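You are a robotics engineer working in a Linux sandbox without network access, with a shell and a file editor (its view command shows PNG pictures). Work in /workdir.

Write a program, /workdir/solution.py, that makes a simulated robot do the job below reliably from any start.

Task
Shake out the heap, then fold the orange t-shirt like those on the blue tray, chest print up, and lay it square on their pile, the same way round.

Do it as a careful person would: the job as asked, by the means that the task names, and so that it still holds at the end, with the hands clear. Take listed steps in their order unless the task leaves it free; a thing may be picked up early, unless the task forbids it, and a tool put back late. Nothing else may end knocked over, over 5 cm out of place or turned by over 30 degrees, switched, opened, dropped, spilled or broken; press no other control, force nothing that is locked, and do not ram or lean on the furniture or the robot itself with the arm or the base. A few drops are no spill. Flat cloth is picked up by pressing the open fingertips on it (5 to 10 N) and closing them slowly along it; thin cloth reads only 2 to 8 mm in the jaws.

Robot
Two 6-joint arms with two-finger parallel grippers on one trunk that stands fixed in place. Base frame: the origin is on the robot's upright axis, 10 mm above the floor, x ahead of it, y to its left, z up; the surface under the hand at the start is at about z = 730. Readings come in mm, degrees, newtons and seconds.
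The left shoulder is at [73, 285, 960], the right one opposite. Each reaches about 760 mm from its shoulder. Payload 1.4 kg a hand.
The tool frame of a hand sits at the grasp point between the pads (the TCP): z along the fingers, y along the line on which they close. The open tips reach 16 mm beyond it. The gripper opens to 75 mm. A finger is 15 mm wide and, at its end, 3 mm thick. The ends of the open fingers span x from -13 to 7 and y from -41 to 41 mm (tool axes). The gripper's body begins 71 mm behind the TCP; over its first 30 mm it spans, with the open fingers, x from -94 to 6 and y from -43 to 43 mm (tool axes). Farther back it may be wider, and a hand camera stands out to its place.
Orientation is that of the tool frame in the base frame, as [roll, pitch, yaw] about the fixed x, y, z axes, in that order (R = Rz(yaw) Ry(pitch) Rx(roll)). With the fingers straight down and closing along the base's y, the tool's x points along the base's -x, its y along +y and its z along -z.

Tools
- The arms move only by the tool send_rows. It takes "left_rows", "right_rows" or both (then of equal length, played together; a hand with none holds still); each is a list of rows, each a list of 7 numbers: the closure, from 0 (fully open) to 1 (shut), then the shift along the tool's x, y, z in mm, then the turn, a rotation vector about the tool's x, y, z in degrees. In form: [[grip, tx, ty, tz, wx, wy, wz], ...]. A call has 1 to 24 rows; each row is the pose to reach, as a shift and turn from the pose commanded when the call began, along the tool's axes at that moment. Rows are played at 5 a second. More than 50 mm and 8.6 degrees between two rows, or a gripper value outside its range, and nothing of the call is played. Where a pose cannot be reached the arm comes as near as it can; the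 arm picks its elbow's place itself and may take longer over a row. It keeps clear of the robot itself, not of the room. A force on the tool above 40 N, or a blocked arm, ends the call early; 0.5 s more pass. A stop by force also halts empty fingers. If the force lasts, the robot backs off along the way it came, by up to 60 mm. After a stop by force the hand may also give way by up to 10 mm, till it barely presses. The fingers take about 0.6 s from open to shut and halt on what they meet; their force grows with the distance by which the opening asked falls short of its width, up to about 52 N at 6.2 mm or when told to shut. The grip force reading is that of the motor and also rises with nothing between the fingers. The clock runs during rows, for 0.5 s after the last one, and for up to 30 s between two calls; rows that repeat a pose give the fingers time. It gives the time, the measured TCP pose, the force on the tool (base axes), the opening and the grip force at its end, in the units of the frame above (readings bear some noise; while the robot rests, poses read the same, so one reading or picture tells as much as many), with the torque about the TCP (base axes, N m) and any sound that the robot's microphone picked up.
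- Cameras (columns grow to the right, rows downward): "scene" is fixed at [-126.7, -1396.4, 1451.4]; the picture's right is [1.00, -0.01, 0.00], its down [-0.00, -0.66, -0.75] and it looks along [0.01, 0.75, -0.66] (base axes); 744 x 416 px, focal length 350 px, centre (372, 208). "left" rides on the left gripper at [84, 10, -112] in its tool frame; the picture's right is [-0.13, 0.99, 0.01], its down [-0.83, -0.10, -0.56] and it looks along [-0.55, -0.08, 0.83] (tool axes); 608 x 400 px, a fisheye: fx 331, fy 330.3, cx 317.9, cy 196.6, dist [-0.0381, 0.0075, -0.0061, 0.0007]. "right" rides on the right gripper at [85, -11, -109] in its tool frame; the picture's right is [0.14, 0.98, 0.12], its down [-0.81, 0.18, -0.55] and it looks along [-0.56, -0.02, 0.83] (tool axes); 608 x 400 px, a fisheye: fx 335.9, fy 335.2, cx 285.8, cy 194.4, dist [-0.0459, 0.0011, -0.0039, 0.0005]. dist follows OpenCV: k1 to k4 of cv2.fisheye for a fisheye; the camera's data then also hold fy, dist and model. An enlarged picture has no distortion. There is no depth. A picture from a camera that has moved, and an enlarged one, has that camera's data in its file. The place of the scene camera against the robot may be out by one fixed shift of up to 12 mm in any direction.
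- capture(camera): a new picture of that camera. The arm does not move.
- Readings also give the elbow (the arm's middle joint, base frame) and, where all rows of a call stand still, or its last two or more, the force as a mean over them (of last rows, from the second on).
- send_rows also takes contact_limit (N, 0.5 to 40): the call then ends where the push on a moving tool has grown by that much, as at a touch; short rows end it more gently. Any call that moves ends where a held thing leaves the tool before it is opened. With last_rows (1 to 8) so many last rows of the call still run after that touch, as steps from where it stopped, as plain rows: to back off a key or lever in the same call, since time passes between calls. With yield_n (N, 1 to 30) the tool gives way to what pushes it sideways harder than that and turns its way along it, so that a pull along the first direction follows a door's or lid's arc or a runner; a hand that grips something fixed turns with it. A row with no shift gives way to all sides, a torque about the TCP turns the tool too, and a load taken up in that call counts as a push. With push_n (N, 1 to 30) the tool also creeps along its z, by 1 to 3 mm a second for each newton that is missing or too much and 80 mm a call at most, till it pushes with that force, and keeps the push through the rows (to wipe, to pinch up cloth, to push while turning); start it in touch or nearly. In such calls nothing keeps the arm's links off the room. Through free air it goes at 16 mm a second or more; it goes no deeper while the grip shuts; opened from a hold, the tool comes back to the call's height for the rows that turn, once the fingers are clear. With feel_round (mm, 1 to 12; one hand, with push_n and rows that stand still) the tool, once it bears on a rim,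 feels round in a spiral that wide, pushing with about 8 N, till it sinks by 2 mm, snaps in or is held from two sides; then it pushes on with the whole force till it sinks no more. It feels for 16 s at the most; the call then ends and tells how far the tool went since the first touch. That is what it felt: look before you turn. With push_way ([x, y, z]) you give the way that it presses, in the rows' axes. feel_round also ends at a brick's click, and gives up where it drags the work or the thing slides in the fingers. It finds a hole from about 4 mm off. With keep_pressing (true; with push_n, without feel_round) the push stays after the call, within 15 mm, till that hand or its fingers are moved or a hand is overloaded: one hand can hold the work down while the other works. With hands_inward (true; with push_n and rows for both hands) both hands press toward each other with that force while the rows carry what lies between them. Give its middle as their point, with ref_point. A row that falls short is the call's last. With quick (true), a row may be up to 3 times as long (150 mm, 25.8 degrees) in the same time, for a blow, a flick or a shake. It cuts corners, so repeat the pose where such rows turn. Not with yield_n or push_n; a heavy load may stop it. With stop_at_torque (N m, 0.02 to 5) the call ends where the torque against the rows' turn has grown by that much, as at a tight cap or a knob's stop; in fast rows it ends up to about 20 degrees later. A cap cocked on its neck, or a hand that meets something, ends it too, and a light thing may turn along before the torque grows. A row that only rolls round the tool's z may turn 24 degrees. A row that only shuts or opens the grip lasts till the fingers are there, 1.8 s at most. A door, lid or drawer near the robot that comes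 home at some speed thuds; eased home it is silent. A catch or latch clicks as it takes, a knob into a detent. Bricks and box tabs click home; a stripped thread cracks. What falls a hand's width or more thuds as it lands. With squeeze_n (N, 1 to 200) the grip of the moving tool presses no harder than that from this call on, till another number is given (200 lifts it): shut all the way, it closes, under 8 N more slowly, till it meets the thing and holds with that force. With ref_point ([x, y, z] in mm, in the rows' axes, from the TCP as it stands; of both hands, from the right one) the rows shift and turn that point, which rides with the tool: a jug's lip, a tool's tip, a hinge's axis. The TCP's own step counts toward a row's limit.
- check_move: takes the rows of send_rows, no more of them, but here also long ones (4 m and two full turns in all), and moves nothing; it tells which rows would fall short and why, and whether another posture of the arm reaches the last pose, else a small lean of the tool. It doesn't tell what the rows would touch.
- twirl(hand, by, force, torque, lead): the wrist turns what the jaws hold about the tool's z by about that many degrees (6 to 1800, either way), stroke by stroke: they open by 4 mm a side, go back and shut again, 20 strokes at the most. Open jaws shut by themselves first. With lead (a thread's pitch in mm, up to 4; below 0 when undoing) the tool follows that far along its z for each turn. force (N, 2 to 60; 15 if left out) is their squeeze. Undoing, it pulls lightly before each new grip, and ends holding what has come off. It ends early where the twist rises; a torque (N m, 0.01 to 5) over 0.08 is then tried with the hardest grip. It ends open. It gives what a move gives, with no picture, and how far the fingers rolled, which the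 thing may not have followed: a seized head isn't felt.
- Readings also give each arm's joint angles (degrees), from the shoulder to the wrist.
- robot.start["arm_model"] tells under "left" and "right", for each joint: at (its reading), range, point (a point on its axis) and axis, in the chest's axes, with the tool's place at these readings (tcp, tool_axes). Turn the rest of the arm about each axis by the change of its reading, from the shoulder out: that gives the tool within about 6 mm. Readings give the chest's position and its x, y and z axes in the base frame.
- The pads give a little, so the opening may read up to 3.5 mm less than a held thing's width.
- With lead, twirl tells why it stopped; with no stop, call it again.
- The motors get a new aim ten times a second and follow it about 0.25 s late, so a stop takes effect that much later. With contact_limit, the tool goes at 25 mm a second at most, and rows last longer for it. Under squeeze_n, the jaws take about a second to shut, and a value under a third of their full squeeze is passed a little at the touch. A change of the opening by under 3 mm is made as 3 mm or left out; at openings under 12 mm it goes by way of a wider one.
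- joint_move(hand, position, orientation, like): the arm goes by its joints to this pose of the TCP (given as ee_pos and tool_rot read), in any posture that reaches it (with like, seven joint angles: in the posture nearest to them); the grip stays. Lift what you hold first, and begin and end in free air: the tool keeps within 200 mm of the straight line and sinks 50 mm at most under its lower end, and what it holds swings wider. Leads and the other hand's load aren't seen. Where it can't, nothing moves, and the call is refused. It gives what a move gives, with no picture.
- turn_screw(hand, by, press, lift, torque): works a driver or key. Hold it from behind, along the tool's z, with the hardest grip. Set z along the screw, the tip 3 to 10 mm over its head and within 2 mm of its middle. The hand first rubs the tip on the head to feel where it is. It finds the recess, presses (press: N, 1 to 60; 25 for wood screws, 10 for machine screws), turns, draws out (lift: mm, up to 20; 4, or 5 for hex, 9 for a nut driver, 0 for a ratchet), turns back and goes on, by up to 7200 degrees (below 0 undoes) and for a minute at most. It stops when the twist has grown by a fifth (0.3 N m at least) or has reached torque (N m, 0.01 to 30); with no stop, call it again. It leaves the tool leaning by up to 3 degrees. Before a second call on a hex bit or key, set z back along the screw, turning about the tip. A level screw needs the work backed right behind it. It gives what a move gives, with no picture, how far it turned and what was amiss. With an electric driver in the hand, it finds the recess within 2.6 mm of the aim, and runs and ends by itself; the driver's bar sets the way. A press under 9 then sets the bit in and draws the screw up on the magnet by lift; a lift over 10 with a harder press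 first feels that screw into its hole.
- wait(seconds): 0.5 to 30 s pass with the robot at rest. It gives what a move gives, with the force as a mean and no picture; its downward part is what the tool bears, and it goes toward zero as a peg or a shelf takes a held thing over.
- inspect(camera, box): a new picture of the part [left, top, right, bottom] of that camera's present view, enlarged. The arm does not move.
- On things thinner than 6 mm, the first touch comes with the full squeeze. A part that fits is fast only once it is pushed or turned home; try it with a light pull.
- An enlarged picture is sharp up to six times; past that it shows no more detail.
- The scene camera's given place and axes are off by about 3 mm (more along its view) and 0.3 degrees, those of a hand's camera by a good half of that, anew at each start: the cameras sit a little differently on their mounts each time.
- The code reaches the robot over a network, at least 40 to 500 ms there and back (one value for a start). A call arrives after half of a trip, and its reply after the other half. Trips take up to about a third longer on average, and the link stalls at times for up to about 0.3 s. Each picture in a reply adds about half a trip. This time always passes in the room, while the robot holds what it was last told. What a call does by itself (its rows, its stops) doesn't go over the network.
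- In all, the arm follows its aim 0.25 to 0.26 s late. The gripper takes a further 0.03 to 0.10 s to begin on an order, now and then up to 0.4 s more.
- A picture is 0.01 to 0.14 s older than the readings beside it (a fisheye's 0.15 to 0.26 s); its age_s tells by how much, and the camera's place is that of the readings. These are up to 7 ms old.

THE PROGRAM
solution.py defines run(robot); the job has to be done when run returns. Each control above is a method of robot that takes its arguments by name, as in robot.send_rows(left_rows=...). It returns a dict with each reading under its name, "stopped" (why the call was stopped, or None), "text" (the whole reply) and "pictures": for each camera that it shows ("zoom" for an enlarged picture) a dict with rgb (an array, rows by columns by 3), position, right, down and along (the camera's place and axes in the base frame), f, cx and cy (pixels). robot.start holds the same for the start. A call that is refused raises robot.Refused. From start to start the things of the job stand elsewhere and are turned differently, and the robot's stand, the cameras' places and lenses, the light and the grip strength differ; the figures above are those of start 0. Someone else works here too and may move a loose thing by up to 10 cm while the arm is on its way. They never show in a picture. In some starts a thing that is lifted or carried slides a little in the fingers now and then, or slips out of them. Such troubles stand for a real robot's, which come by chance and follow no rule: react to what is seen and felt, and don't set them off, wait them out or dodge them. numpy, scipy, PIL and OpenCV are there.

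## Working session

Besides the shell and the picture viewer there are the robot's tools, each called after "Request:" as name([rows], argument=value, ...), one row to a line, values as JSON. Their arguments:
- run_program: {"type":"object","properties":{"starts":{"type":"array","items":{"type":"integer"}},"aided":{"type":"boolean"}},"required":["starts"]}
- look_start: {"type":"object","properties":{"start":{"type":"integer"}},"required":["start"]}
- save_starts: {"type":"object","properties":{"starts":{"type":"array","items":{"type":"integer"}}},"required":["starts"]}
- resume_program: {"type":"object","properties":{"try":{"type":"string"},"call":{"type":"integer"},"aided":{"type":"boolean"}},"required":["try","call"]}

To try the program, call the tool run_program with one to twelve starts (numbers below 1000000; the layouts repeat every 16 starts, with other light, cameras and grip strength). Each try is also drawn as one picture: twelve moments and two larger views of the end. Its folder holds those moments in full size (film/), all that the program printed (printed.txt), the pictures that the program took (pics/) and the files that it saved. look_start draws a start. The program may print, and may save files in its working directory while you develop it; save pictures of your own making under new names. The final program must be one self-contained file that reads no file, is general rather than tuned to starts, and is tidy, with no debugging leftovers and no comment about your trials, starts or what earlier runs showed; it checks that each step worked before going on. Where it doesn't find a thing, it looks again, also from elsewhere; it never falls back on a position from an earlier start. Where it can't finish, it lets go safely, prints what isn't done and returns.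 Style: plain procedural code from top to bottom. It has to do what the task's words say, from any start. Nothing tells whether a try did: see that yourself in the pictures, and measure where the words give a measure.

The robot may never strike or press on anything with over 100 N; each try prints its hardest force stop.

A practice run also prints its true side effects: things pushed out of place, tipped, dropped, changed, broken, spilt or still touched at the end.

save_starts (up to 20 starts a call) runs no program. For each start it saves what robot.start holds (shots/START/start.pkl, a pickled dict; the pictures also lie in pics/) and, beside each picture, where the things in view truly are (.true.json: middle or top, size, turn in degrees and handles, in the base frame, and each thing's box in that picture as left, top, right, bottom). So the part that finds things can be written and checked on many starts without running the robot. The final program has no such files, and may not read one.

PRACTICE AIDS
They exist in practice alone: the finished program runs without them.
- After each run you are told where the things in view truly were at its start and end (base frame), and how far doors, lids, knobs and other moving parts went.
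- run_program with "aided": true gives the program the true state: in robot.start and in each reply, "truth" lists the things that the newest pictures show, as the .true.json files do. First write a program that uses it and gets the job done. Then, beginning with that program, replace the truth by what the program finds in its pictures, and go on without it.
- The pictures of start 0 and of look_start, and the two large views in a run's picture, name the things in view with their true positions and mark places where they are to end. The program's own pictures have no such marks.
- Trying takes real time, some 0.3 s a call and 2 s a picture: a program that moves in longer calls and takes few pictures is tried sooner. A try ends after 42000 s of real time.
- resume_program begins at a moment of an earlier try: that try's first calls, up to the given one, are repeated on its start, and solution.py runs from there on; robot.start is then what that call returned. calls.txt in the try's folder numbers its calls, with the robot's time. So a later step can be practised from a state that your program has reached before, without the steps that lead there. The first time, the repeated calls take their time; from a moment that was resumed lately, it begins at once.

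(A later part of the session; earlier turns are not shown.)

```bash
cd /workdir && cat src/b_see.py src/c_hand.py
```

```text
# ---------------------------------------------------------------- cameras

# Postures of the right arm for looking; the left arm takes their mirror images.
SURVEY = np.array([[0, -10, 88, 85, 0, 0], [0, 0, 65, 86, -20, -100], [15, 15, 50, 86, 10, -100], [-10, 25, 50, 80, 0, -90],
                   [15, 35, 55, 80, 0, -45], [10, 40, 50, 50, 10, -20], [-20, 15, 90, 60, 0, 30], [-20, 15, 50, 86, 0, 90],
                   [5, 15, 50, 86, 0, 100], [0, 0, 65, 86, 20, 100]], float)
# The view from above: x at its top, y at its left, mm a pixel, rows and columns.
MAP_X, MAP_Y, MAP_MM, MAP_SHAPE = 1100.0, 720.0, 2.0, (520, 740)
# Expected size of an arm's errors: joint offsets, sag, play, shift and lean of its foot, turn and shift of its camera.
ARM_GUESS = np.r_[np.zeros(6), 0, 0.06, 0.03, 0.35, 0, 0, 0.2, 0, 0, 0, 0, -0.4, np.zeros(6)]
ARM_SPREAD = np.r_[0.5, 0.6, 0.6, 3, 2, 2.5, 0.01, 0.05, 0.05, 0.5, 0.7, 0.01, 0.3, 14, 8, 5, 0.3, 0.4, 0.2, 0.2, 0.2, 2, 2, 2]


def project(cam, points):
    """Pixels of points in the base frame."""
    d = np.asarray(points, float) - cam["position"]
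    x, y, z = d @ cam["right"], d @ cam["down"], d @ cam["along"]
    if cam.get("model") == "fisheye":
        r = np.hypot(x, y) + 1e-9
        t = np.minimum(np.arctan2(r, z), 1.5)
        scale = t * np.polyval([*cam["dist"][::-1], 1], t * t) / r
    else:
        scale = 1 / np.maximum(z, 1e-3)
    return np.stack([cam["cx"] + cam["f"] * x * scale, cam["cy"] + cam.get("fy", cam["f"]) * y * scale], -1)


def sample(image, pixels, how=cv2.INTER_LINEAR):
    return cv2.remap(image, np.clip(pixels, -9, 9999).astype(np.float32), None, how)


def orangeness(rgb):
    level = rgb.astype(np.float32) + 4
    rest = level[..., 1:].mean(-1)
    return (level[..., 0] - rest) / (level[..., 0] + rest)


def take_view(rig, hand, box=None):
    """A picture of a hand's camera, with the arm's posture and the pixels that its shut fingers leave free."""
    if box is None:
        cam = rig["robot"].capture(camera=hand)["pictures"][hand]
    else:
        cam = rig["robot"].inspect(camera=hand, box=[int(v) for v in box])["pictures"]["zoom"]
    p, R = read_pose(rig["reply"], hand)
    free = np.ones(cam["rgb"].shape[:2], np.uint8)
    for part in ([[8, -5, 22], [8, 5, 22], [8, 38, -71], [8, -38, -71]], [[10, -62, -62], [10, 62, -62], [10, 62, -150], [10, -62, -150]]):
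        corners = p + np.array(part, float) @ R.T
        rim = np.vstack([np.linspace(a, b, 12) for a, b in zip(corners, np.roll(corners, -1, 0))])
        cv2.fillPoly(free, [np.clip(project(cam, rim), -9999, 9999).astype(np.int32)], 0)
    if box is None:
        v, u = np.indices(free.shape)
        free[np.hypot(u - cam["cx"], v - cam["cy"]) > 0.98 * cam["f"]] = 0
    free[[0, 1, -2, -1]] = free[:, [0, 1, -2, -1]] = 0
    q = read_joints(rig, hand)
    return {"hand": hand, "cam": cam, "q": q, "read": (p, R), "torque": gravity_torque(*forward(hand, q)[1:]), "free": free}


def true_camera(view, errors):
    """The camera's data corrected for the arm's errors."""
    hand, cam, (p0, R0) = view["hand"], dict(view["cam"]), view["read"]
    p, R = forward(hand, view["q"] + joint_error(errors, view["torque"]))[:2]
    T = foot_turn(errors)
    cam["turn"] = T @ R @ turn(0, errors[18]) @ turn(1, errors[19]) @ turn(2, errors[20]) @ R0.T
    cam["position"] = FOOT[hand] + errors[13:16] + T @ (p - FOOT[hand] + R @ ((cam["position"] - p0) @ R0 + errors[21:24]))
    for axis in ("right", "down", "along"):
        cam[axis] = cam["turn"] @ cam[axis]
    return cam


def to_map(xy):
    xy = np.asarray(xy, float)
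    return np.stack([MAP_Y - xy[..., 1], MAP_X - xy[..., 0]], -1) / MAP_MM


def from_map(pixels):
    pixels = np.asarray(pixels, float) * MAP_MM
    return np.stack([MAP_X - pixels[..., 1], MAP_Y - pixels[..., 0]], -1)


def at_height(xy, z):
    xy = np.asarray(xy, float)[..., :2]
    return np.concatenate([xy, np.broadcast_to(z, xy.shape[:-1])[..., None]], -1)


MAP_POINTS = from_map(np.stack(np.indices(MAP_SHAPE)[::-1], -1))


def map_polygon(corners):
    return cv2.fillPoly(np.zeros(MAP_SHAPE, np.uint8), [np.round(to_map(corners)).astype(np.int32)], 1) > 0


def grow(mask, mm):
    """Widens a mask of the view from above by so many mm, or narrows it."""
    if mm < 0:
        return ~grow(~mask, -mm)
    return cv2.distanceTransform((~mask).astype(np.uint8), cv2.DIST_L2, 5) <= mm / MAP_MM


def largest_blob(mask):
    labels, count = ndimage.label(mask)
    return labels == 1 + np.argmax(np.bincount(labels.ravel(), minlength=2)[1:]) if count else mask


# ---------------------------------------------------------------- calibration on the table's and the tray's edges

def room_corners(room):
    near, far, right, left, yaw, z, _, tray_x, tray_y, tray_yaw, tray_width, tray_length, rim = room
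    table = np.array([[near, right, z], [near, left, z], [far, left, z], [far, right, z]]) @ turn(2, yaw).T
    tray = np.array([[-1, -1, 0], [-1, 1, 0], [1, 1, 0], [1, -1, 0]]) * [tray_length / 2, tray_width / 2, 0]
    return table, tray @ turn(2, tray_yaw).T + [tray_x, tray_y, z + rim]


def room_lines(room):
    """The table's three free edges, the foot and top of its upstand, and the tray's four rims."""
    table, tray = room_corners(room)
    ends = np.vstack([table, table + [0, 0, room[6]], tray])
    return ends[[[0, 1], [1, 2], [3, 0], [2, 3], [6, 7], [8, 9], [9, 10], [10, 11], [11, 8]]]


def find_line(view, cam, kind, ends, window):
    """Two viewing rays on the straight edge that lies within so many pixels of where it is expected."""
    first, last = unit(ends - cam["position"])
    normal = unit(np.cross(last, first))
    span = np.arccos(first @ last)
    angles = np.arange(0.06 * span, 0.94 * span, 1 / cam["f"])
    along = np.outer(np.cos(angles), first) + np.outer(np.sin(angles), np.cross(first, normal))
    if len(along) < 45:
        return None
    seen = np.flatnonzero(sample(view["free"], project(cam, cam["position"] + along)[None], cv2.INTER_NEAREST))
    if len(seen) < 45:
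        return None
    along = along[seen[0]:seen[-1] + 1]
    bins = min(24, len(along) // 8)
    along = along[:len(along) // bins * bins]
    across = np.arange(-window - 2, window + 3)
    pixels = project(cam, cam["position"] + along + across[:, None, None] / cam["f"] * normal)
    usable = sample(view["free" if kind > 4 else "bare"], pixels, cv2.INTER_NEAREST)
    slope = (np.gradient(sample(view["log"], pixels), axis=0) * usable[..., None]).reshape(len(across), bins, -1, 3).mean(2)
    if kind < 3:
        edge = np.sqrt(slope.mean(-1) ** 2 + 4 * slope.var(-1)) / 0.02
    elif kind < 5:
        edge = slope.mean(-1) / (0.1 if kind == 4 else -0.1)
    else:
        outside = np.roll(sample(view["bare"], pixels, cv2.INTER_NEAREST), -3, 0).reshape(len(across), bins, -1).mean(2)
        edge = slope @ [10, 14, -20] * outside
    edge = np.maximum(edge, 0) / (1 + np.abs(edge))
    shifts = np.arange(-window, window + 0.01, max(0.25, window / 30))
    shares = (np.arange(bins) + 0.5) / bins
    score = sum(np.interp(shifts[:, None] * (1 - s) + shifts * s, across, edge[:, j]) for j, s in enumerate(shares))
    score *= len(along) / len(seen) / bins
    i, j = np.unravel_index(np.argmax(score * (1 - 0.15 * (shifts[:, None] ** 2 + shifts ** 2) / max(window, 12) ** 2)), score.shape)
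    if score[i, j] < 0.2:
        return None
    return unit(along[[0, -1]] + np.outer(shifts[[i, j]] / cam["f"], normal)) @ cam["turn"]


def line_misses(values, found):
    """How far, in pixels, the edges found lie from those of the model, and how far the model moves the hands."""
    lines, misses = room_lines(values[:13]), []
    errors = dict(zip(HANDS, values[13:].reshape(2, -1)))
    for view, kinds, rays in found:
        cam = true_camera(view, errors[view["hand"]])
        normals = unit(np.cross(lines[kinds, 0] - cam["position"], lines[kinds, 1] - cam["position"]))
        misses.append(cam["f"] * (rays @ cam["turn"].T * normals).sum(1))
    upright = np.array([0.0, 0, 100, 80, 0, 0])
    for hand in HANDS:
        p, R = forward(hand, upright)[:2]
        misses.append((true_pose({"errors": errors}, hand, upright)[0] - p - R @ TIP) / 7)
    return np.concatenate(misses)


def find_tray(views, z):
    """Middle, yaw, width and length of the blue rim round something orange, or None."""
    guesses = []
    for view in views:
        pixels = project(view["cam"], at_height(MAP_POINTS, z + 10))
        rgb, free = sample(view["cam"]["rgb"], pixels), sample(view["free"], pixels, cv2.INTER_NEAREST) > 0
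        level = np.log(cv2.blur(rgb, (3, 3)) + 6.0)
        blueness, cloth = level @ [-0.6, -0.4, 1.0], orangeness(rgb) > 0.2
        near_cloth = grow(cloth, 70) & ~cloth & free
        if near_cloth.sum() < 500:
            continue
        blue = (blueness > np.percentile(blueness[near_cloth], 30) + 0.3) & grow(cloth, 45) & free & ~cloth
        labels, _ = ndimage.label(grow(grow(grow(blue | cloth, 6), -24), 18))
        votes = np.bincount(labels[blue], minlength=2)[1:]
        blob = labels == 1 + np.argmax(votes)
        if votes.max() < 300:
            continue
        middle, sides, angle = cv2.minAreaRect(MAP_POINTS[blob].astype(np.float32))
        yaw = wrap(angle + (0 if sides[0] > sides[1] else 90), 180)
        hidden = (grow(blob, 12) & ~blob & ~free).sum() / max((grow(blob, 12) & ~blob).sum(), 1)
        if hidden < 0.3 and 1.1 < max(sides) / min(sides) < 1.5 and length(view["cam"]["position"][:2] - middle) < 450:
            guesses.append([*middle, yaw, min(sides), max(sides)])
    return np.median(guesses, 0) if guesses else None


def calibrate(rig, views):
    """Fits the table, the tray and both arms' errors to the edges in the views; tells whether they fit."""
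    tray = find_tray(views, 735.0)
    if tray is None:
        return False
    for view in views:
        view["log"] = np.log(cv2.GaussianBlur(view["cam"]["rgb"].astype(np.float32), (0, 0), 0.7) + 25)
        view["bare"] = view["free"] * cv2.erode((orangeness(view["cam"]["rgb"]) < 0.15).astype(np.uint8), np.ones((5, 5)))
    guess = np.r_[240, 1045, -600, 600, 0, 735, 70, tray, 10, ARM_GUESS, ARM_GUESS]
    spread = np.r_[30, 30, 30, 30, 5, 15, 10, 30, 30, 5, 20, 20, 2, ARM_SPREAD, ARM_SPREAD]
    values = guess.copy()
    for window in (45, 40, 30, 16, 8, 5, 3):
        found = []
        for view in views:
            cam = true_camera(view, values[13:].reshape(2, -1)[HANDS.index(view["hand"])])
            lines = [(kind, find_line(view, cam, kind, ends, window)) for kind, ends in enumerate(room_lines(values[:13]))]
            lines = [line for line in lines if line[1] is not None]
            if lines:
                found.append((view, np.repeat([kind for kind, _ in lines], 2), np.vstack([rays for _, rays in lines])))
        misses = line_misses(values, found)
        J = np.stack([(line_misses(values + 0.01 * nudge, found) - misses) / 0.01 for nudge in np.diag(spread)], 1)
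        step = np.zeros(len(values))
        for _ in range(15):
            weights = np.r_[1 / (max(window / 8, 0.6) ** 2 + (misses + J @ step)[:-6] ** 2), np.ones(6)]
            step = np.linalg.solve(J.T * weights @ J + np.eye(len(values)), -J.T @ (weights * misses) - (values - guess) / spread)
        values += step * spread
    misses = np.abs(line_misses(values, found))
    rig["errors"] = dict(zip(HANDS, values[13:].reshape(2, -1)))
    rig.update(room=values[:13], table=room_corners(values[:13])[0][:, :2], tray=np.r_[values[7:10], 1], table_z=values[5], table_yaw=values[4])
    return (misses < 1).sum() > 6 * len(views)


def survey(rig):
    """Looks at the table from many postures and calibrates on it."""
    for nudge in (0, 8, -8):
        views = []
        for q in SURVEY + [-abs(nudge), 0, 0, 0, nudge, 0]:
            go(rig, {"left": np.r_[q * MIRROR, 1], "right": np.r_[q, 1]}, rest=1)
            views += [take_view(rig, hand) for hand in HANDS]
        if calibrate(rig, views):
            return views
    raise Trouble("the table and the blue tray were not found")


# ---------------------------------------------------------------- looking at the table

OVERVIEW = np.array([[15, 25, 42, 86, -30, -95], [0, 25, 42, 86, 42, 95], [-15, 25, 42, 86, 10, 95], [-15, -5, 70, 86, 0, 95]], float)
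PARKED = np.array([-15.0, -15, 70, 86, 0, 60])


def from_above(rig, views, height):
    """The views joined at this height over the table, and where they all show orange cloth."""
    points = at_height(MAP_POINTS, rig["table_z"] + height)
    rgb, best = np.zeros(MAP_SHAPE + (3,), np.uint8), np.zeros(MAP_SHAPE)
    bare = np.zeros(MAP_SHAPE, bool)
    for view in views:
        cam = true_camera(view, rig["errors"][view["hand"]])
        pixels = project(cam, points)
        free = sample(view["free"], pixels, cv2.INTER_NEAREST) > 0
        picture = sample(cam["rgb"], pixels)
        worth = free * (cam["position"][2] - points[..., 2]) / length(points - cam["position"])
        rgb[worth > best] = picture[worth > best]
        best = np.maximum(best, worth)
        bare |= free & ~grow((orangeness(cv2.blur(picture, (2, 2))) > 0.2) | ~free, 8)
    return rgb, ndimage.binary_fill_holes(orangeness(rgb) > 0.2) & ndimage.binary_fill_holes(~bare & (best > 0))


def look(rig):
    """Raises both hands, takes their pictures of the table, and finds the tray in them."""
    views = []
    for q in OVERVIEW:
        travel(rig, {"left": np.r_[q * MIRROR, 1], "right": np.r_[q, 1]}, rest=1)
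        views += [take_view(rig, hand) for hand in HANDS]
    locate_tray(rig, views)
    return views


# ---------------------------------------------------------------- handling cloth

def route(*legs):
    """Rows along a start and further corner points, each of these with its longest step in mm."""
    rows = [np.asarray(legs[0], float)]
    for goal, step in legs[1:]:
        rows += list(np.linspace(rows[-1], goal, int(length(goal - rows[-1]).max() / step) + 2)[1:])
    return np.array(rows)


def up(heights):
    return np.asarray(heights, float)[..., None, None] * [0, 0, 1.0]


def on_table(rig, depth, along, height=0.0):
    """Points so far from the table's near edge, along it to the left, and above the cloth on it."""
    points = np.stack(np.broadcast_arrays(rig["room"][0] + np.asarray(depth), along, rig["table_z"] + 3 + np.asarray(height)), -1)
    return points @ turn(2, rig["table_yaw"]).T


def table_coordinates(rig, points):
    return points[..., :2] @ turn(2, rig["table_yaw"])[:2, :2] - [rig["room"][0], 0]


def way_up(rig, hands, spots):
    """Four rows that lead up from spots near the table, the last ones toward the middle of the arm's reach."""
    if spots[:, 2].min() > rig["table_z"] + 170:
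        return np.array([spots] * 4)
    outward = spots[:, :2] - [FOOT[hand][:2] for hand in hands]
    inward = at_height(unit(outward) * np.clip((450 - length(outward)) / 200, -1, 1)[:, None], 0)
    return spots + up([20, 55, 110, 170]) + np.array([0, 0, 10, 30])[:, None, None] * inward


def plan_carry(rig, hands, path, ridges, leans=0.0, held=None, grip_firmness=0.3, firmness=0.06):
    """Attitudes along a path [row, hand, xyz] from the pinch to the release, with the ways there and away.
    The ridges of cloth should run toward the given headings, and the fingers lean by leans (degrees toward x and y)."""
    ends = np.pad(np.arange(len(path)), 4, mode="edge")
    ridges, leans = np.broadcast_to(ridges, path.shape[:2])[ends], np.broadcast_to(leans, path.shape[:2] + (2,))[ends]
    path = np.vstack([way_up(rig, hands, path[0])[::-1], path, way_up(rig, hands, path[-1])])
    weights = np.ones(path.shape) * [firmness, 0.04, 0.03]
    weights[3:5] = [grip_firmness, 0.08, 3.0] if held is None else 1.0
    outward = heading(path[4] - [FOOT[hand] for hand in hands]) if held is None else held[:, 0]
    offsets = wrap(ridges[0] - outward, 180)
    choices = [[a] if held is not None or abs(a) < 50 else [a, a - 180 * np.sign(a)] for a in offsets]
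    plans = []
    for choice in itertools.product(*choices):
        yaws = ridges - ridges[0] + outward + choice
        wish = np.stack([yaws, (leans * direction(yaws)).sum(-1), (leans * direction(yaws + 90)).sum(-1)], -1)
        wish[:5, :, 2] = 0
        if held is not None:
            wish[:5] = held
        plans.append(plan_attitudes(rig, hands, path, wish, weights))
    angles = min(plans, key=lambda plan: plan[1])[0]
    if margins(rig, hands, path, angles).min() < -8:
        raise Trouble("the hands cannot go the way that is needed")
    return {"hands": hands, "path": path, "angles": angles}


def follow(rig, plan, rows, closures=1.0, shifts=0.0, forces=0.0):
    """Plays these rows of a plan."""
    path, axes = plan["path"][rows] + shifts, attitude(*np.moveaxis(plan["angles"][rows], -1, 0))
    closures, forces = np.broadcast_to(closures, len(path)), np.broadcast_to(forces, path.shape)
    play(rig, {hand: [np.r_[motor_joints(rig, hand, path[k, i], axes[k, i], forces[k, i]), closures[k]] for k in range(len(path))]
               for i, hand in enumerate(plan["hands"])})


def travel(rig, goals, rest=0):
    """Takes both arms to their goals through free air, by way of the parked postures where they would meet."""
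    parked = {"left": np.r_[PARKED * MIRROR, 1], "right": np.r_[PARKED, 1]}
    goals = {**parked, **goals}
    ways = [[goals], [{**goals, "left": parked["left"]}, goals], [{**goals, "right": parked["right"]}, goals],
            [{**rig["aim"], "left": parked["left"]}, parked, goals], [{**rig["aim"], "right": parked["right"]}, parked, goals]]
    gaps = [min(gaps_between_arms(*(arm_balls(hand, np.linspace(a[hand], b[hand], 12)[1:-1]) for hand in HANDS)).min()
                for a, b in zip([rig["aim"]] + way, way)) for way in ways]
    for stop in ways[np.argmax(np.minimum(gaps, 20))]:
        go(rig, stop, rest)


def approach(rig, plan, closure):
    travel(rig, {hand: np.r_[motor_joints(rig, hand, plan["path"][0, i], attitude(*plan["angles"][0, i])), closure]
                 for i, hand in enumerate(plan["hands"])})


def holds(rig, hand):
    return rig["aim"][hand][6] == 1 and rig["reply"][hand + "_grip_width"] > 0.8


def pinch(rig, plan, opening=50.0, force=7.0, rows=4):
    """Presses the open fingertips on the cloth and closes them along it."""
    closure = 1 - opening / 75
    approach(rig, plan, closure)
    pushes = force * np.r_[0, 0, 0, 0, 0.5, 1, np.linspace(1.05, 0.9, rows), 0.9]
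    closures = np.r_[np.full(5, closure), np.linspace(closure, 0.8, rows + 1), 1]
    follow(rig, plan, [1, 2, 3] + [4] * (rows + 4), closures, forces=up(-pushes))
    if not all(holds(rig, hand) for hand in plan["hands"]):
        raise Trouble("the fingers caught nothing")


def set_down(rig, plan, first=5, opening=36.0):
    """Follows the rest of a plan, lets go at its end and lifts the hands clear."""
    rows = list(range(first, len(plan["path"]) - 4))
    follow(rig, plan, rows + [-5, -5, -5, -4, -3, -2, -1], [1] * (len(rows) + 1) + [1 - opening / 75] * 6,
           up([0] * len(rows) + [0, 1, 3, 0, 0, 0, 0]))


def let_go_safely(rig):
    """Opens the hands; cloth that is in the air is first lowered onto the free part of the table."""
    for _ in range(3):
        try:
            heights = {hand: fingertips(rig, hand)[2] - rig["table_z"] for hand in HANDS}
            bearer = [hand for hand in HANDS if holds(rig, hand) and heights[hand] > 40][-1:]
            go(rig, {hand: np.r_[rig["aim"][hand][:6], 1 if hand in bearer else 0.55] for hand in HANDS}, rest=1)
            go(rig, {hand: rig["aim"][hand] - np.eye(7)[1] * 20 * (heights[hand] < 250) for hand in HANDS})
            if bearer:
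                plan = plan_carry(rig, bearer, route(on_table(rig, 170, [-120], 640), (on_table(rig, 260, [-170], 90), 70)), 0.0)
                approach(rig, plan, 1)
                set_down(rig, plan, 4)
            return
        except Trouble as trouble:
            print("While letting go:", trouble)
```

```bash
cd /workdir && cat src/d_find.py
```

```text
# ---------------------------------------------------------------- recognising the shirt

# Half of the flat shirt's outline in mm, across from its middle and down from the collar's tips.
HALF_OUTLINE = np.array([[0, 14], [68, 0], [84, 24], [186, 72], [350, 193], [263, 302], [213, 288], [205, 420], [200, 665], [0, 665]], float)
NECK, COLLAR, SHOULDER_SEAM, SLEEVE, CUFF, UNDERARM, CHEST_SIDE, WAIST_SIDE, HEM = range(9)
PRINT_MIDDLE, PRINT_SIZE = np.array([0.0, 200.0]), np.array([160.0, 60.0])
EDGE_WEIGHTS = np.array([1, 2, 1, 0.3, 0.3, 0.5, 1, 1, 0.2])


def outline_samples(corners):
    """Points every 10 mm along an outline, their outward normals, and the edges that they lie on."""
    steps = np.diff(corners, axis=0)
    counts = np.maximum(length(steps) // 10, 1).astype(int)
    edges = np.repeat(np.arange(len(steps)), counts)
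    shares = np.concatenate([(np.arange(count) + 0.5) / count for count in counts])
    return corners[edges] + shares[:, None] * steps[edges], unit(steps[edges, ::-1] * [1, -1]), edges


SAMPLES, NORMALS, EDGES = outline_samples(HALF_OUTLINE)


def lookup(image, xy):
    pixels = np.clip(np.round(to_map(xy)).astype(int), 0, np.array(MAP_SHAPE[::-1]) - 1)
    return image[pixels[..., 1], pixels[..., 0]]


def distance_field(mask):
    """For each place its distance outside the mask in mm, and the direction away from the mask."""
    outside, inside = (cv2.distanceTransform(m.astype(np.uint8), cv2.DIST_L2, 0) for m in (~mask, mask))
    distance = cv2.GaussianBlur(outside - inside + mask - 0.5, (0, 0), 1.5) * MAP_MM
    return np.dstack([distance, unit(-np.dstack(np.gradient(distance)))])


def placed(pose, points):
    """Where points of the flat shirt lie. A pose is the collar's place, the heading to the hem, and the side (1 or -1)."""
    pose, points = np.asarray(pose)[..., None, :], np.atleast_2d(points)
    return pose[..., :2] + points[..., 1:] * direction(pose[..., 2]) + points[..., :1] * direction(pose[..., 2] + 90 * pose[..., 3])


def unplaced(pose, xy):
    pose = np.asarray(pose)[..., None, :]
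    return np.stack([((xy - pose[..., :2]) * direction(pose[..., 2] + angle * pose[..., 3])).sum(-1) for angle in (90, 0)], -1)


def tray_corners(rig):
    return placed(rig["tray"], np.array([[-1, -1], [1, -1], [1, 1], [-1, 1]]) * rig["room"][10:12] / 2)


def matches(field, poses, points, normals, tolerance):
    """How well each point of an outline lies on the silhouette (0 to 1), where it is, and the field there."""
    xy = placed(poses, points)
    there = lookup(field, xy)
    agreement = ((placed(poses, points + normals) - xy) * there[..., 1:]).sum(-1)
    return np.exp(-0.5 * (there[..., 0] / tolerance) ** 2) * np.clip((agreement - 0.55) / 0.3, 0, 1), xy, there


def refine(field, poses, points, normals, weights, tolerances, inertia=0.3):
    """Shifts and turns the poses till the outline lies on the silhouette."""
    poses = np.array(poses, float)
    for tolerance in tolerances:
        match, xy, there = matches(field, poses, points, normals, tolerance)
        pivot = np.average(xy, -2, weights)
        arms = (xy - pivot[..., None, :]) / 150
        J = np.stack([there[..., 1], there[..., 2], arms[..., 0] * there[..., 2] - arms[..., 1] * there[..., 1]], -2)
        weighted = J * (match * weights)[..., None, :]
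        step = -np.linalg.solve(weighted @ np.swapaxes(J, -1, -2) + inertia * np.eye(3), weighted @ there[..., :1])[..., 0]
        angle, lever = np.degrees(step[..., 2] / 150), poses[..., :2] - pivot
        poses[..., :2] = pivot + step[..., :2] + length(lever)[..., None] * direction(heading(lever) + angle)
        poses[..., 2] += angle
    return poses


def flat_shirt_distances():
    """The distance outside the flat shirt's outline for every mm across from its middle and down from 300 mm above it."""
    mask = cv2.fillPoly(np.zeros((1300, 700), np.uint8), [(HALF_OUTLINE + [0, 300]).astype(np.int32)], 1)
    return cv2.distanceTransform(1 - mask, cv2.DIST_L2, 0) - cv2.distanceTransform(mask, cv2.DIST_L2, 0)


FLAT_SHIRT = flat_shirt_distances()


def outside_shirt(points, order=1):
    return ndimage.map_coordinates(FLAT_SHIRT, [points[..., 1] + 300, np.abs(points[..., 0])], order=order, mode="nearest")


def outside_print(points):
    return length(np.maximum(np.abs(points - PRINT_MIDDLE) - PRINT_SIZE / 2, 0))


def far_edge(rim):
    """Heading and distance of the long straight edge that faces away from the robot."""
    headings = np.arange(-30.0, 30.1, 1)
    reach = direction(headings) @ rim.T
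    offsets = reach.max(1)[:, None] - np.arange(0, 70, 3)
    gaps = reach[:, None] - offsets[..., None]
    i, j = np.unravel_index(np.argmax((np.exp(-(gaps / 9) ** 2) - 0.5 * (gaps > 15)).sum(-1)), offsets.shape)
    return np.array([headings[i], offsets[i, j]])


def beyond(fold, xy):
    return xy @ direction(fold[0]) - fold[1]


def mirrored(fold, xy):
    return xy - 2 * beyond(fold, xy)[..., None] * direction(fold[0])


def trust(sight, points):
    """Cloth lies less flat near the ends by which it was held."""
    return np.clip(np.minimum(*(length(points - end) for end in sight["ends"])) / 200, 0.25, 1)


def misfits(rig, sight, rim, pose, fold, outline, order=1):
    """For a shirt with one fold: how far off the silhouette's rim and the print lie, and how far the shirt sticks out of the silhouette."""
    off_rim = np.maximum(np.minimum(*(outside_shirt(unplaced(pose, xy), order) for xy in (rim, mirrored(fold, rim)))), beyond(fold, rim))
    ink = sight["print"][60::max(len(sight["print"]) // max(len(rim) // 15, 1), 15)]
    off_print = np.minimum(*(outside_print(unplaced(pose, xy)) for xy in (ink, mirrored(fold, ink))))
    xy = placed(pose, outline)
    xy = np.where(beyond(fold, xy)[..., None] > 0, mirrored(fold, xy), xy)
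    seen = on_table(rig, *np.moveaxis(np.maximum(table_coordinates(rig, xy), [8, rig["room"][2] + 8]), -1, 0))[..., :2]
    outside = ndimage.map_coordinates(sight["field"][..., 0], np.moveaxis(to_map(seen), -1, 0)[::-1], order=order, mode="nearest")
    return np.concatenate([trust(sight, rim) * off_rim, off_print, trust(sight, xy) * np.maximum(outside - 0.3 * length(seen - xy), 0)], -1)


def fit_shirt(rig, sight):
    """Explains the silhouette as the flat shirt with one fold along the far edge.
    Returns the poses of its two halves and the share of the silhouette that fits."""
    rim, fold = sight["rim"], sight["fold"]
    grid = np.meshgrid(fold[0] + np.arange(90, 271, 7.5), np.arange(-340, 321, 20), np.arange(-140, 141, 20))
    turns, depths, shifts = (values.ravel() for values in grid)
    along = direction(fold[0] + 90)
    middles = np.outer(fold[1] - depths, direction(fold[0])) + np.outer(sight["ends"].mean(0) @ along + shifts, along)
    poses = np.c_[middles - 320 * direction(turns), turns, np.ones(len(turns))]
    outline = np.vstack([SAMPLES[::2], SAMPLES[::2] * [-1, 1]])
    costs = np.log1p((misfits(rig, sight, rim[::4], poses, fold, outline[::3], 0) / 20) ** 2).sum(-1)
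    fits = []
    for _ in range(6):
        start = poses[np.argmin(costs)]
        costs[length((poses - start) * [1, 1, 5, 0]) < 90] = np.inf
        fits.append(optimize.least_squares(lambda x: misfits(rig, sight, rim, np.r_[x[:3], 1], x[3:], outline), np.r_[start[:3], fold],
                                           x_scale=[5, 5, 1, 1, 5], loss="cauchy", f_scale=10, max_nfev=25, diff_step=1e-4))
    best = min(fits, key=lambda fit: fit.cost)
    pose, fold = best.x[:3], best.x[3:]
    share = np.average(np.abs(best.fun[:len(rim)]) < 14 * trust(sight, rim), weights=trust(sight, rim) ** 2 * (beyond(fold, rim) < -30) + 1e-6)
    return np.array([[*pose, 1], [*mirrored(fold, pose[:2]), 2 * fold[0] + 180 - pose[2], -1]]), share - (best.fun[len(rim):] > 14).mean()


def fit_side(rig, sight, pose):
    """The pose that fits one side of the shirt best, and how well each of its edges shows in the silhouette."""
    field, top = sight["field"].copy(), grow(map_polygon(rig["table"]), -6)
    field[~top, 1:] = 0
    pose = refine(field, pose, SAMPLES, NORMALS, EDGE_WEIGHTS[EDGES], (20, 15, 12, 10, 8, 8))
    match, xy, _ = matches(field, pose, SAMPLES, NORMALS, 14)
    return pose, ndimage.mean(np.where(lookup(top, xy), match, 0.6), EDGES, range(len(EDGE_WEIGHTS)))


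def locate_tray(rig, views):
    """Brings the tray's pose up to date, by the place where its outline has blue inside and none outside."""
    rgb = from_above(rig, views, rig["room"][12])[0]
    blueness = np.log(cv2.blur(rgb, (2, 2)) + 6.0) @ [-0.6, -0.4, 1.0]
    region = grow(map_polygon(tray_corners(rig)), 120) & map_polygon(rig["table"]) & rgb.any(-1) & (orangeness(rgb) < 0.1)
    blue = np.interp(blueness, np.percentile(blueness[region], [60, 95]), [-1, 1]) * (orangeness(rgb) < 0.1) * rgb.any(-1)
    points, normals, _ = outline_samples(unplaced(rig["tray"], tray_corners(rig))[[0, 1, 2, 3, 0]])
    for step, count in ((10.0, 12), (3.0, 5), (1.0, 4)):
        field, steps = ndimage.gaussian_filter(blue, max(step / 4, 1)), np.arange(-count, count + 1) * step
        poses = rig["tray"] + np.stack(np.meshgrid(steps, steps, steps / 3.5, 0), -1).reshape(-1, 4)
        inner, outer = (lookup(field, placed(poses, points + out * (1 + 0.8 * step) * normals)) for out in (-1, 1))
        rig["tray"] = poses[np.argmax((inner - outer).sum(-1))]


def find_print(rgb, mask):
    """The points of the dark blue print on orange cloth."""
    tint = cv2.GaussianBlur(orangeness(rgb), (0, 0), 0.7)
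    return MAP_POINTS[grow(mask & rgb.any(-1), -10) & (tint < 0.62 * np.median(tint[mask]))]


def look_at_table(rig):
    """The loose shirt's silhouette, the part of it that can be pinched, its rim, its far edge and the ends of that."""
    views = look(rig)
    rgb, cloth = from_above(rig, views, 7.0)
    table, tray = map_polygon(rig["table"]), map_polygon(tray_corners(rig))
    shirt = largest_blob(grow(grow(cloth & ~grow(tray, -4) & grow(table, 15), -4), 4))
    free = grow(shirt, -10 * min(rig["misses"], 4)) & grow(table, -5) & ~grow(tray, 5)
    if free.sum() < 100:
        raise Trouble("the loose shirt is not in sight")
    rim = from_map(max(cv2.findContours(shirt.astype(np.uint8), cv2.RETR_EXTERNAL, cv2.CHAIN_APPROX_NONE)[0], key=len)[::5, 0])
    rim = rim[lookup(grow(table, -8), rim)]
    fold = far_edge(rim)
    ends = rim[np.argmax(rim @ direction(fold[0] + np.array([65, -65])).T, 0)]
    return {"views": views, "rgb": rgb, "shirt": shirt, "free": free, "field": distance_field(shirt), "rim": rim, "fold": fold, "ends": ends,
            "print": find_print(rgb, shirt)}


def measure(mask, way):
    """The pose of a folded shirt whose collar points against the heading way, its size, and its two sides every 10 mm."""
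    points = MAP_POINTS[mask]
    pose = np.r_[points.mean(0), way, 1]
    for _ in range(4):
        across, down = unplaced(pose, points).T
        top, bottom = np.percentile(down, [0.05, 99.5])
        stations = np.arange(top + 65, max(bottom - 25, top + 120), 10)
        slices = np.digitize(down, stations)
        sides = np.array([extreme(across, slices, range(1, len(stations))) for extreme in (ndimage.minimum, ndimage.maximum)])
        slope, middle = np.polyfit(stations[1:] - 5 - top, sides.mean(0), 1)
        pose = np.r_[placed(pose, [middle, top])[0], pose[2] + np.degrees(slope), 1]
    width = np.median(sides[1] - sides[0])
    return {"pose": pose, "length": bottom - top, "width": width, "sides": sides, "fill": len(points) * MAP_MM ** 2 / (bottom - top - 20) / max(width, 1)}


def find_pile(rig, views, heights=(20.0, 42.0)):
    """The pile's size and pose; its collar is at the end that is less square."""
    low, high = (from_above(rig, views, height)[1] for height in heights)
    mask = largest_blob(grow(grow(low & high & map_polygon(tray_corners(rig)), -4), 4))
    if mask.sum() < 5000:
        raise Trouble("the pile on the tray is not in sight")
    way = rig["tray"][2]
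    down = MAP_POINTS[mask] @ direction(way)
    return measure(mask, way if (down < down.min() + 25).sum() < (down > down.max() - 25).sum() else way + 180)


def spot_on_shirt(sight, pose, point):
    """Where a point of the flat shirt lies, going by the outline round it."""
    weights = np.exp(-(length(SAMPLES - point) / 130) ** 2)
    return placed(refine(sight["field"], pose, SAMPLES, NORMALS, weights, (20, 14, 10, 8), inertia=1.0), point)[0]


def shows_print(sight, pose):
    return (outside_print(unplaced(pose, sight["print"])) < 25).sum() > max(120, 0.6 * len(sight["print"]))


def tip_spot(rig, sight, score, inset=27.0):
    """A spot just inside the cloth's point of highest score, and the heading in which that tip points."""
    points = MAP_POINTS[sight["free"]]
    tip = points[np.argmax(score[sight["free"]])]
    out = unit(tip - points[length(points - tip) < 80].mean(0))
    depth, along = np.maximum(table_coordinates(rig, tip - inset * out), [20, rig["room"][2] + 20])
    return np.r_[on_table(rig, depth, along)[:2], heading(out)]


def end_spot(rig, sight, way):
    return tip_spot(rig, sight, MAP_POINTS @ direction(way))


def pointedness(sight):
    """A score that is highest at narrow tips within the right hand's reach."""
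    return -ndimage.gaussian_filter(sight["shirt"] * 1.0, 20) - np.maximum(length(MAP_POINTS - FOOT["right"][:2]) - 610, 0) / 50


def side_grips(rig, sight, halves, targets):
    """Two spots that can be pinched without catching cloth from elsewhere, as near as may be to the targets on one side of the shirt.
    Returns how far off they are, the spots, their places on the flat shirt, and the pose of that side."""
    spots = MAP_POINTS[sight["free"] & grow(sight["shirt"], -16) & grow(map_polygon(rig["table"]), -18)]
    if not len(spots):
        raise Trouble("no cloth lies free to be pinched")
    too_far = 3 * np.maximum(length(spots - FEET[:, None, :2]) - 650, 0)
    choices = []
    for side, order in itertools.product((1, -1), (1, -1)):
        poses = halves * [1, 1, 1, side]
        layers = unplaced(poses, spots)
        outside = outside_shirt(layers)
        caught = outside <= np.maximum(outside.min(0), 42)
        costs = np.array([(caught * length((layers - target) * [1, 1.4])).max(0) for target in targets]) + too_far[::order]
        best = np.argmin(costs, 1)
        half = np.argmin(outside[:, best], 0)
        crossing = 2 * max(order * np.diff(spots[best, 1])[0], 0)
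        choices.append((costs.min(1).sum() + crossing, spots[best], layers[half, best], poses[half[0]]))
    return min(choices, key=lambda choice: choice[0])
```

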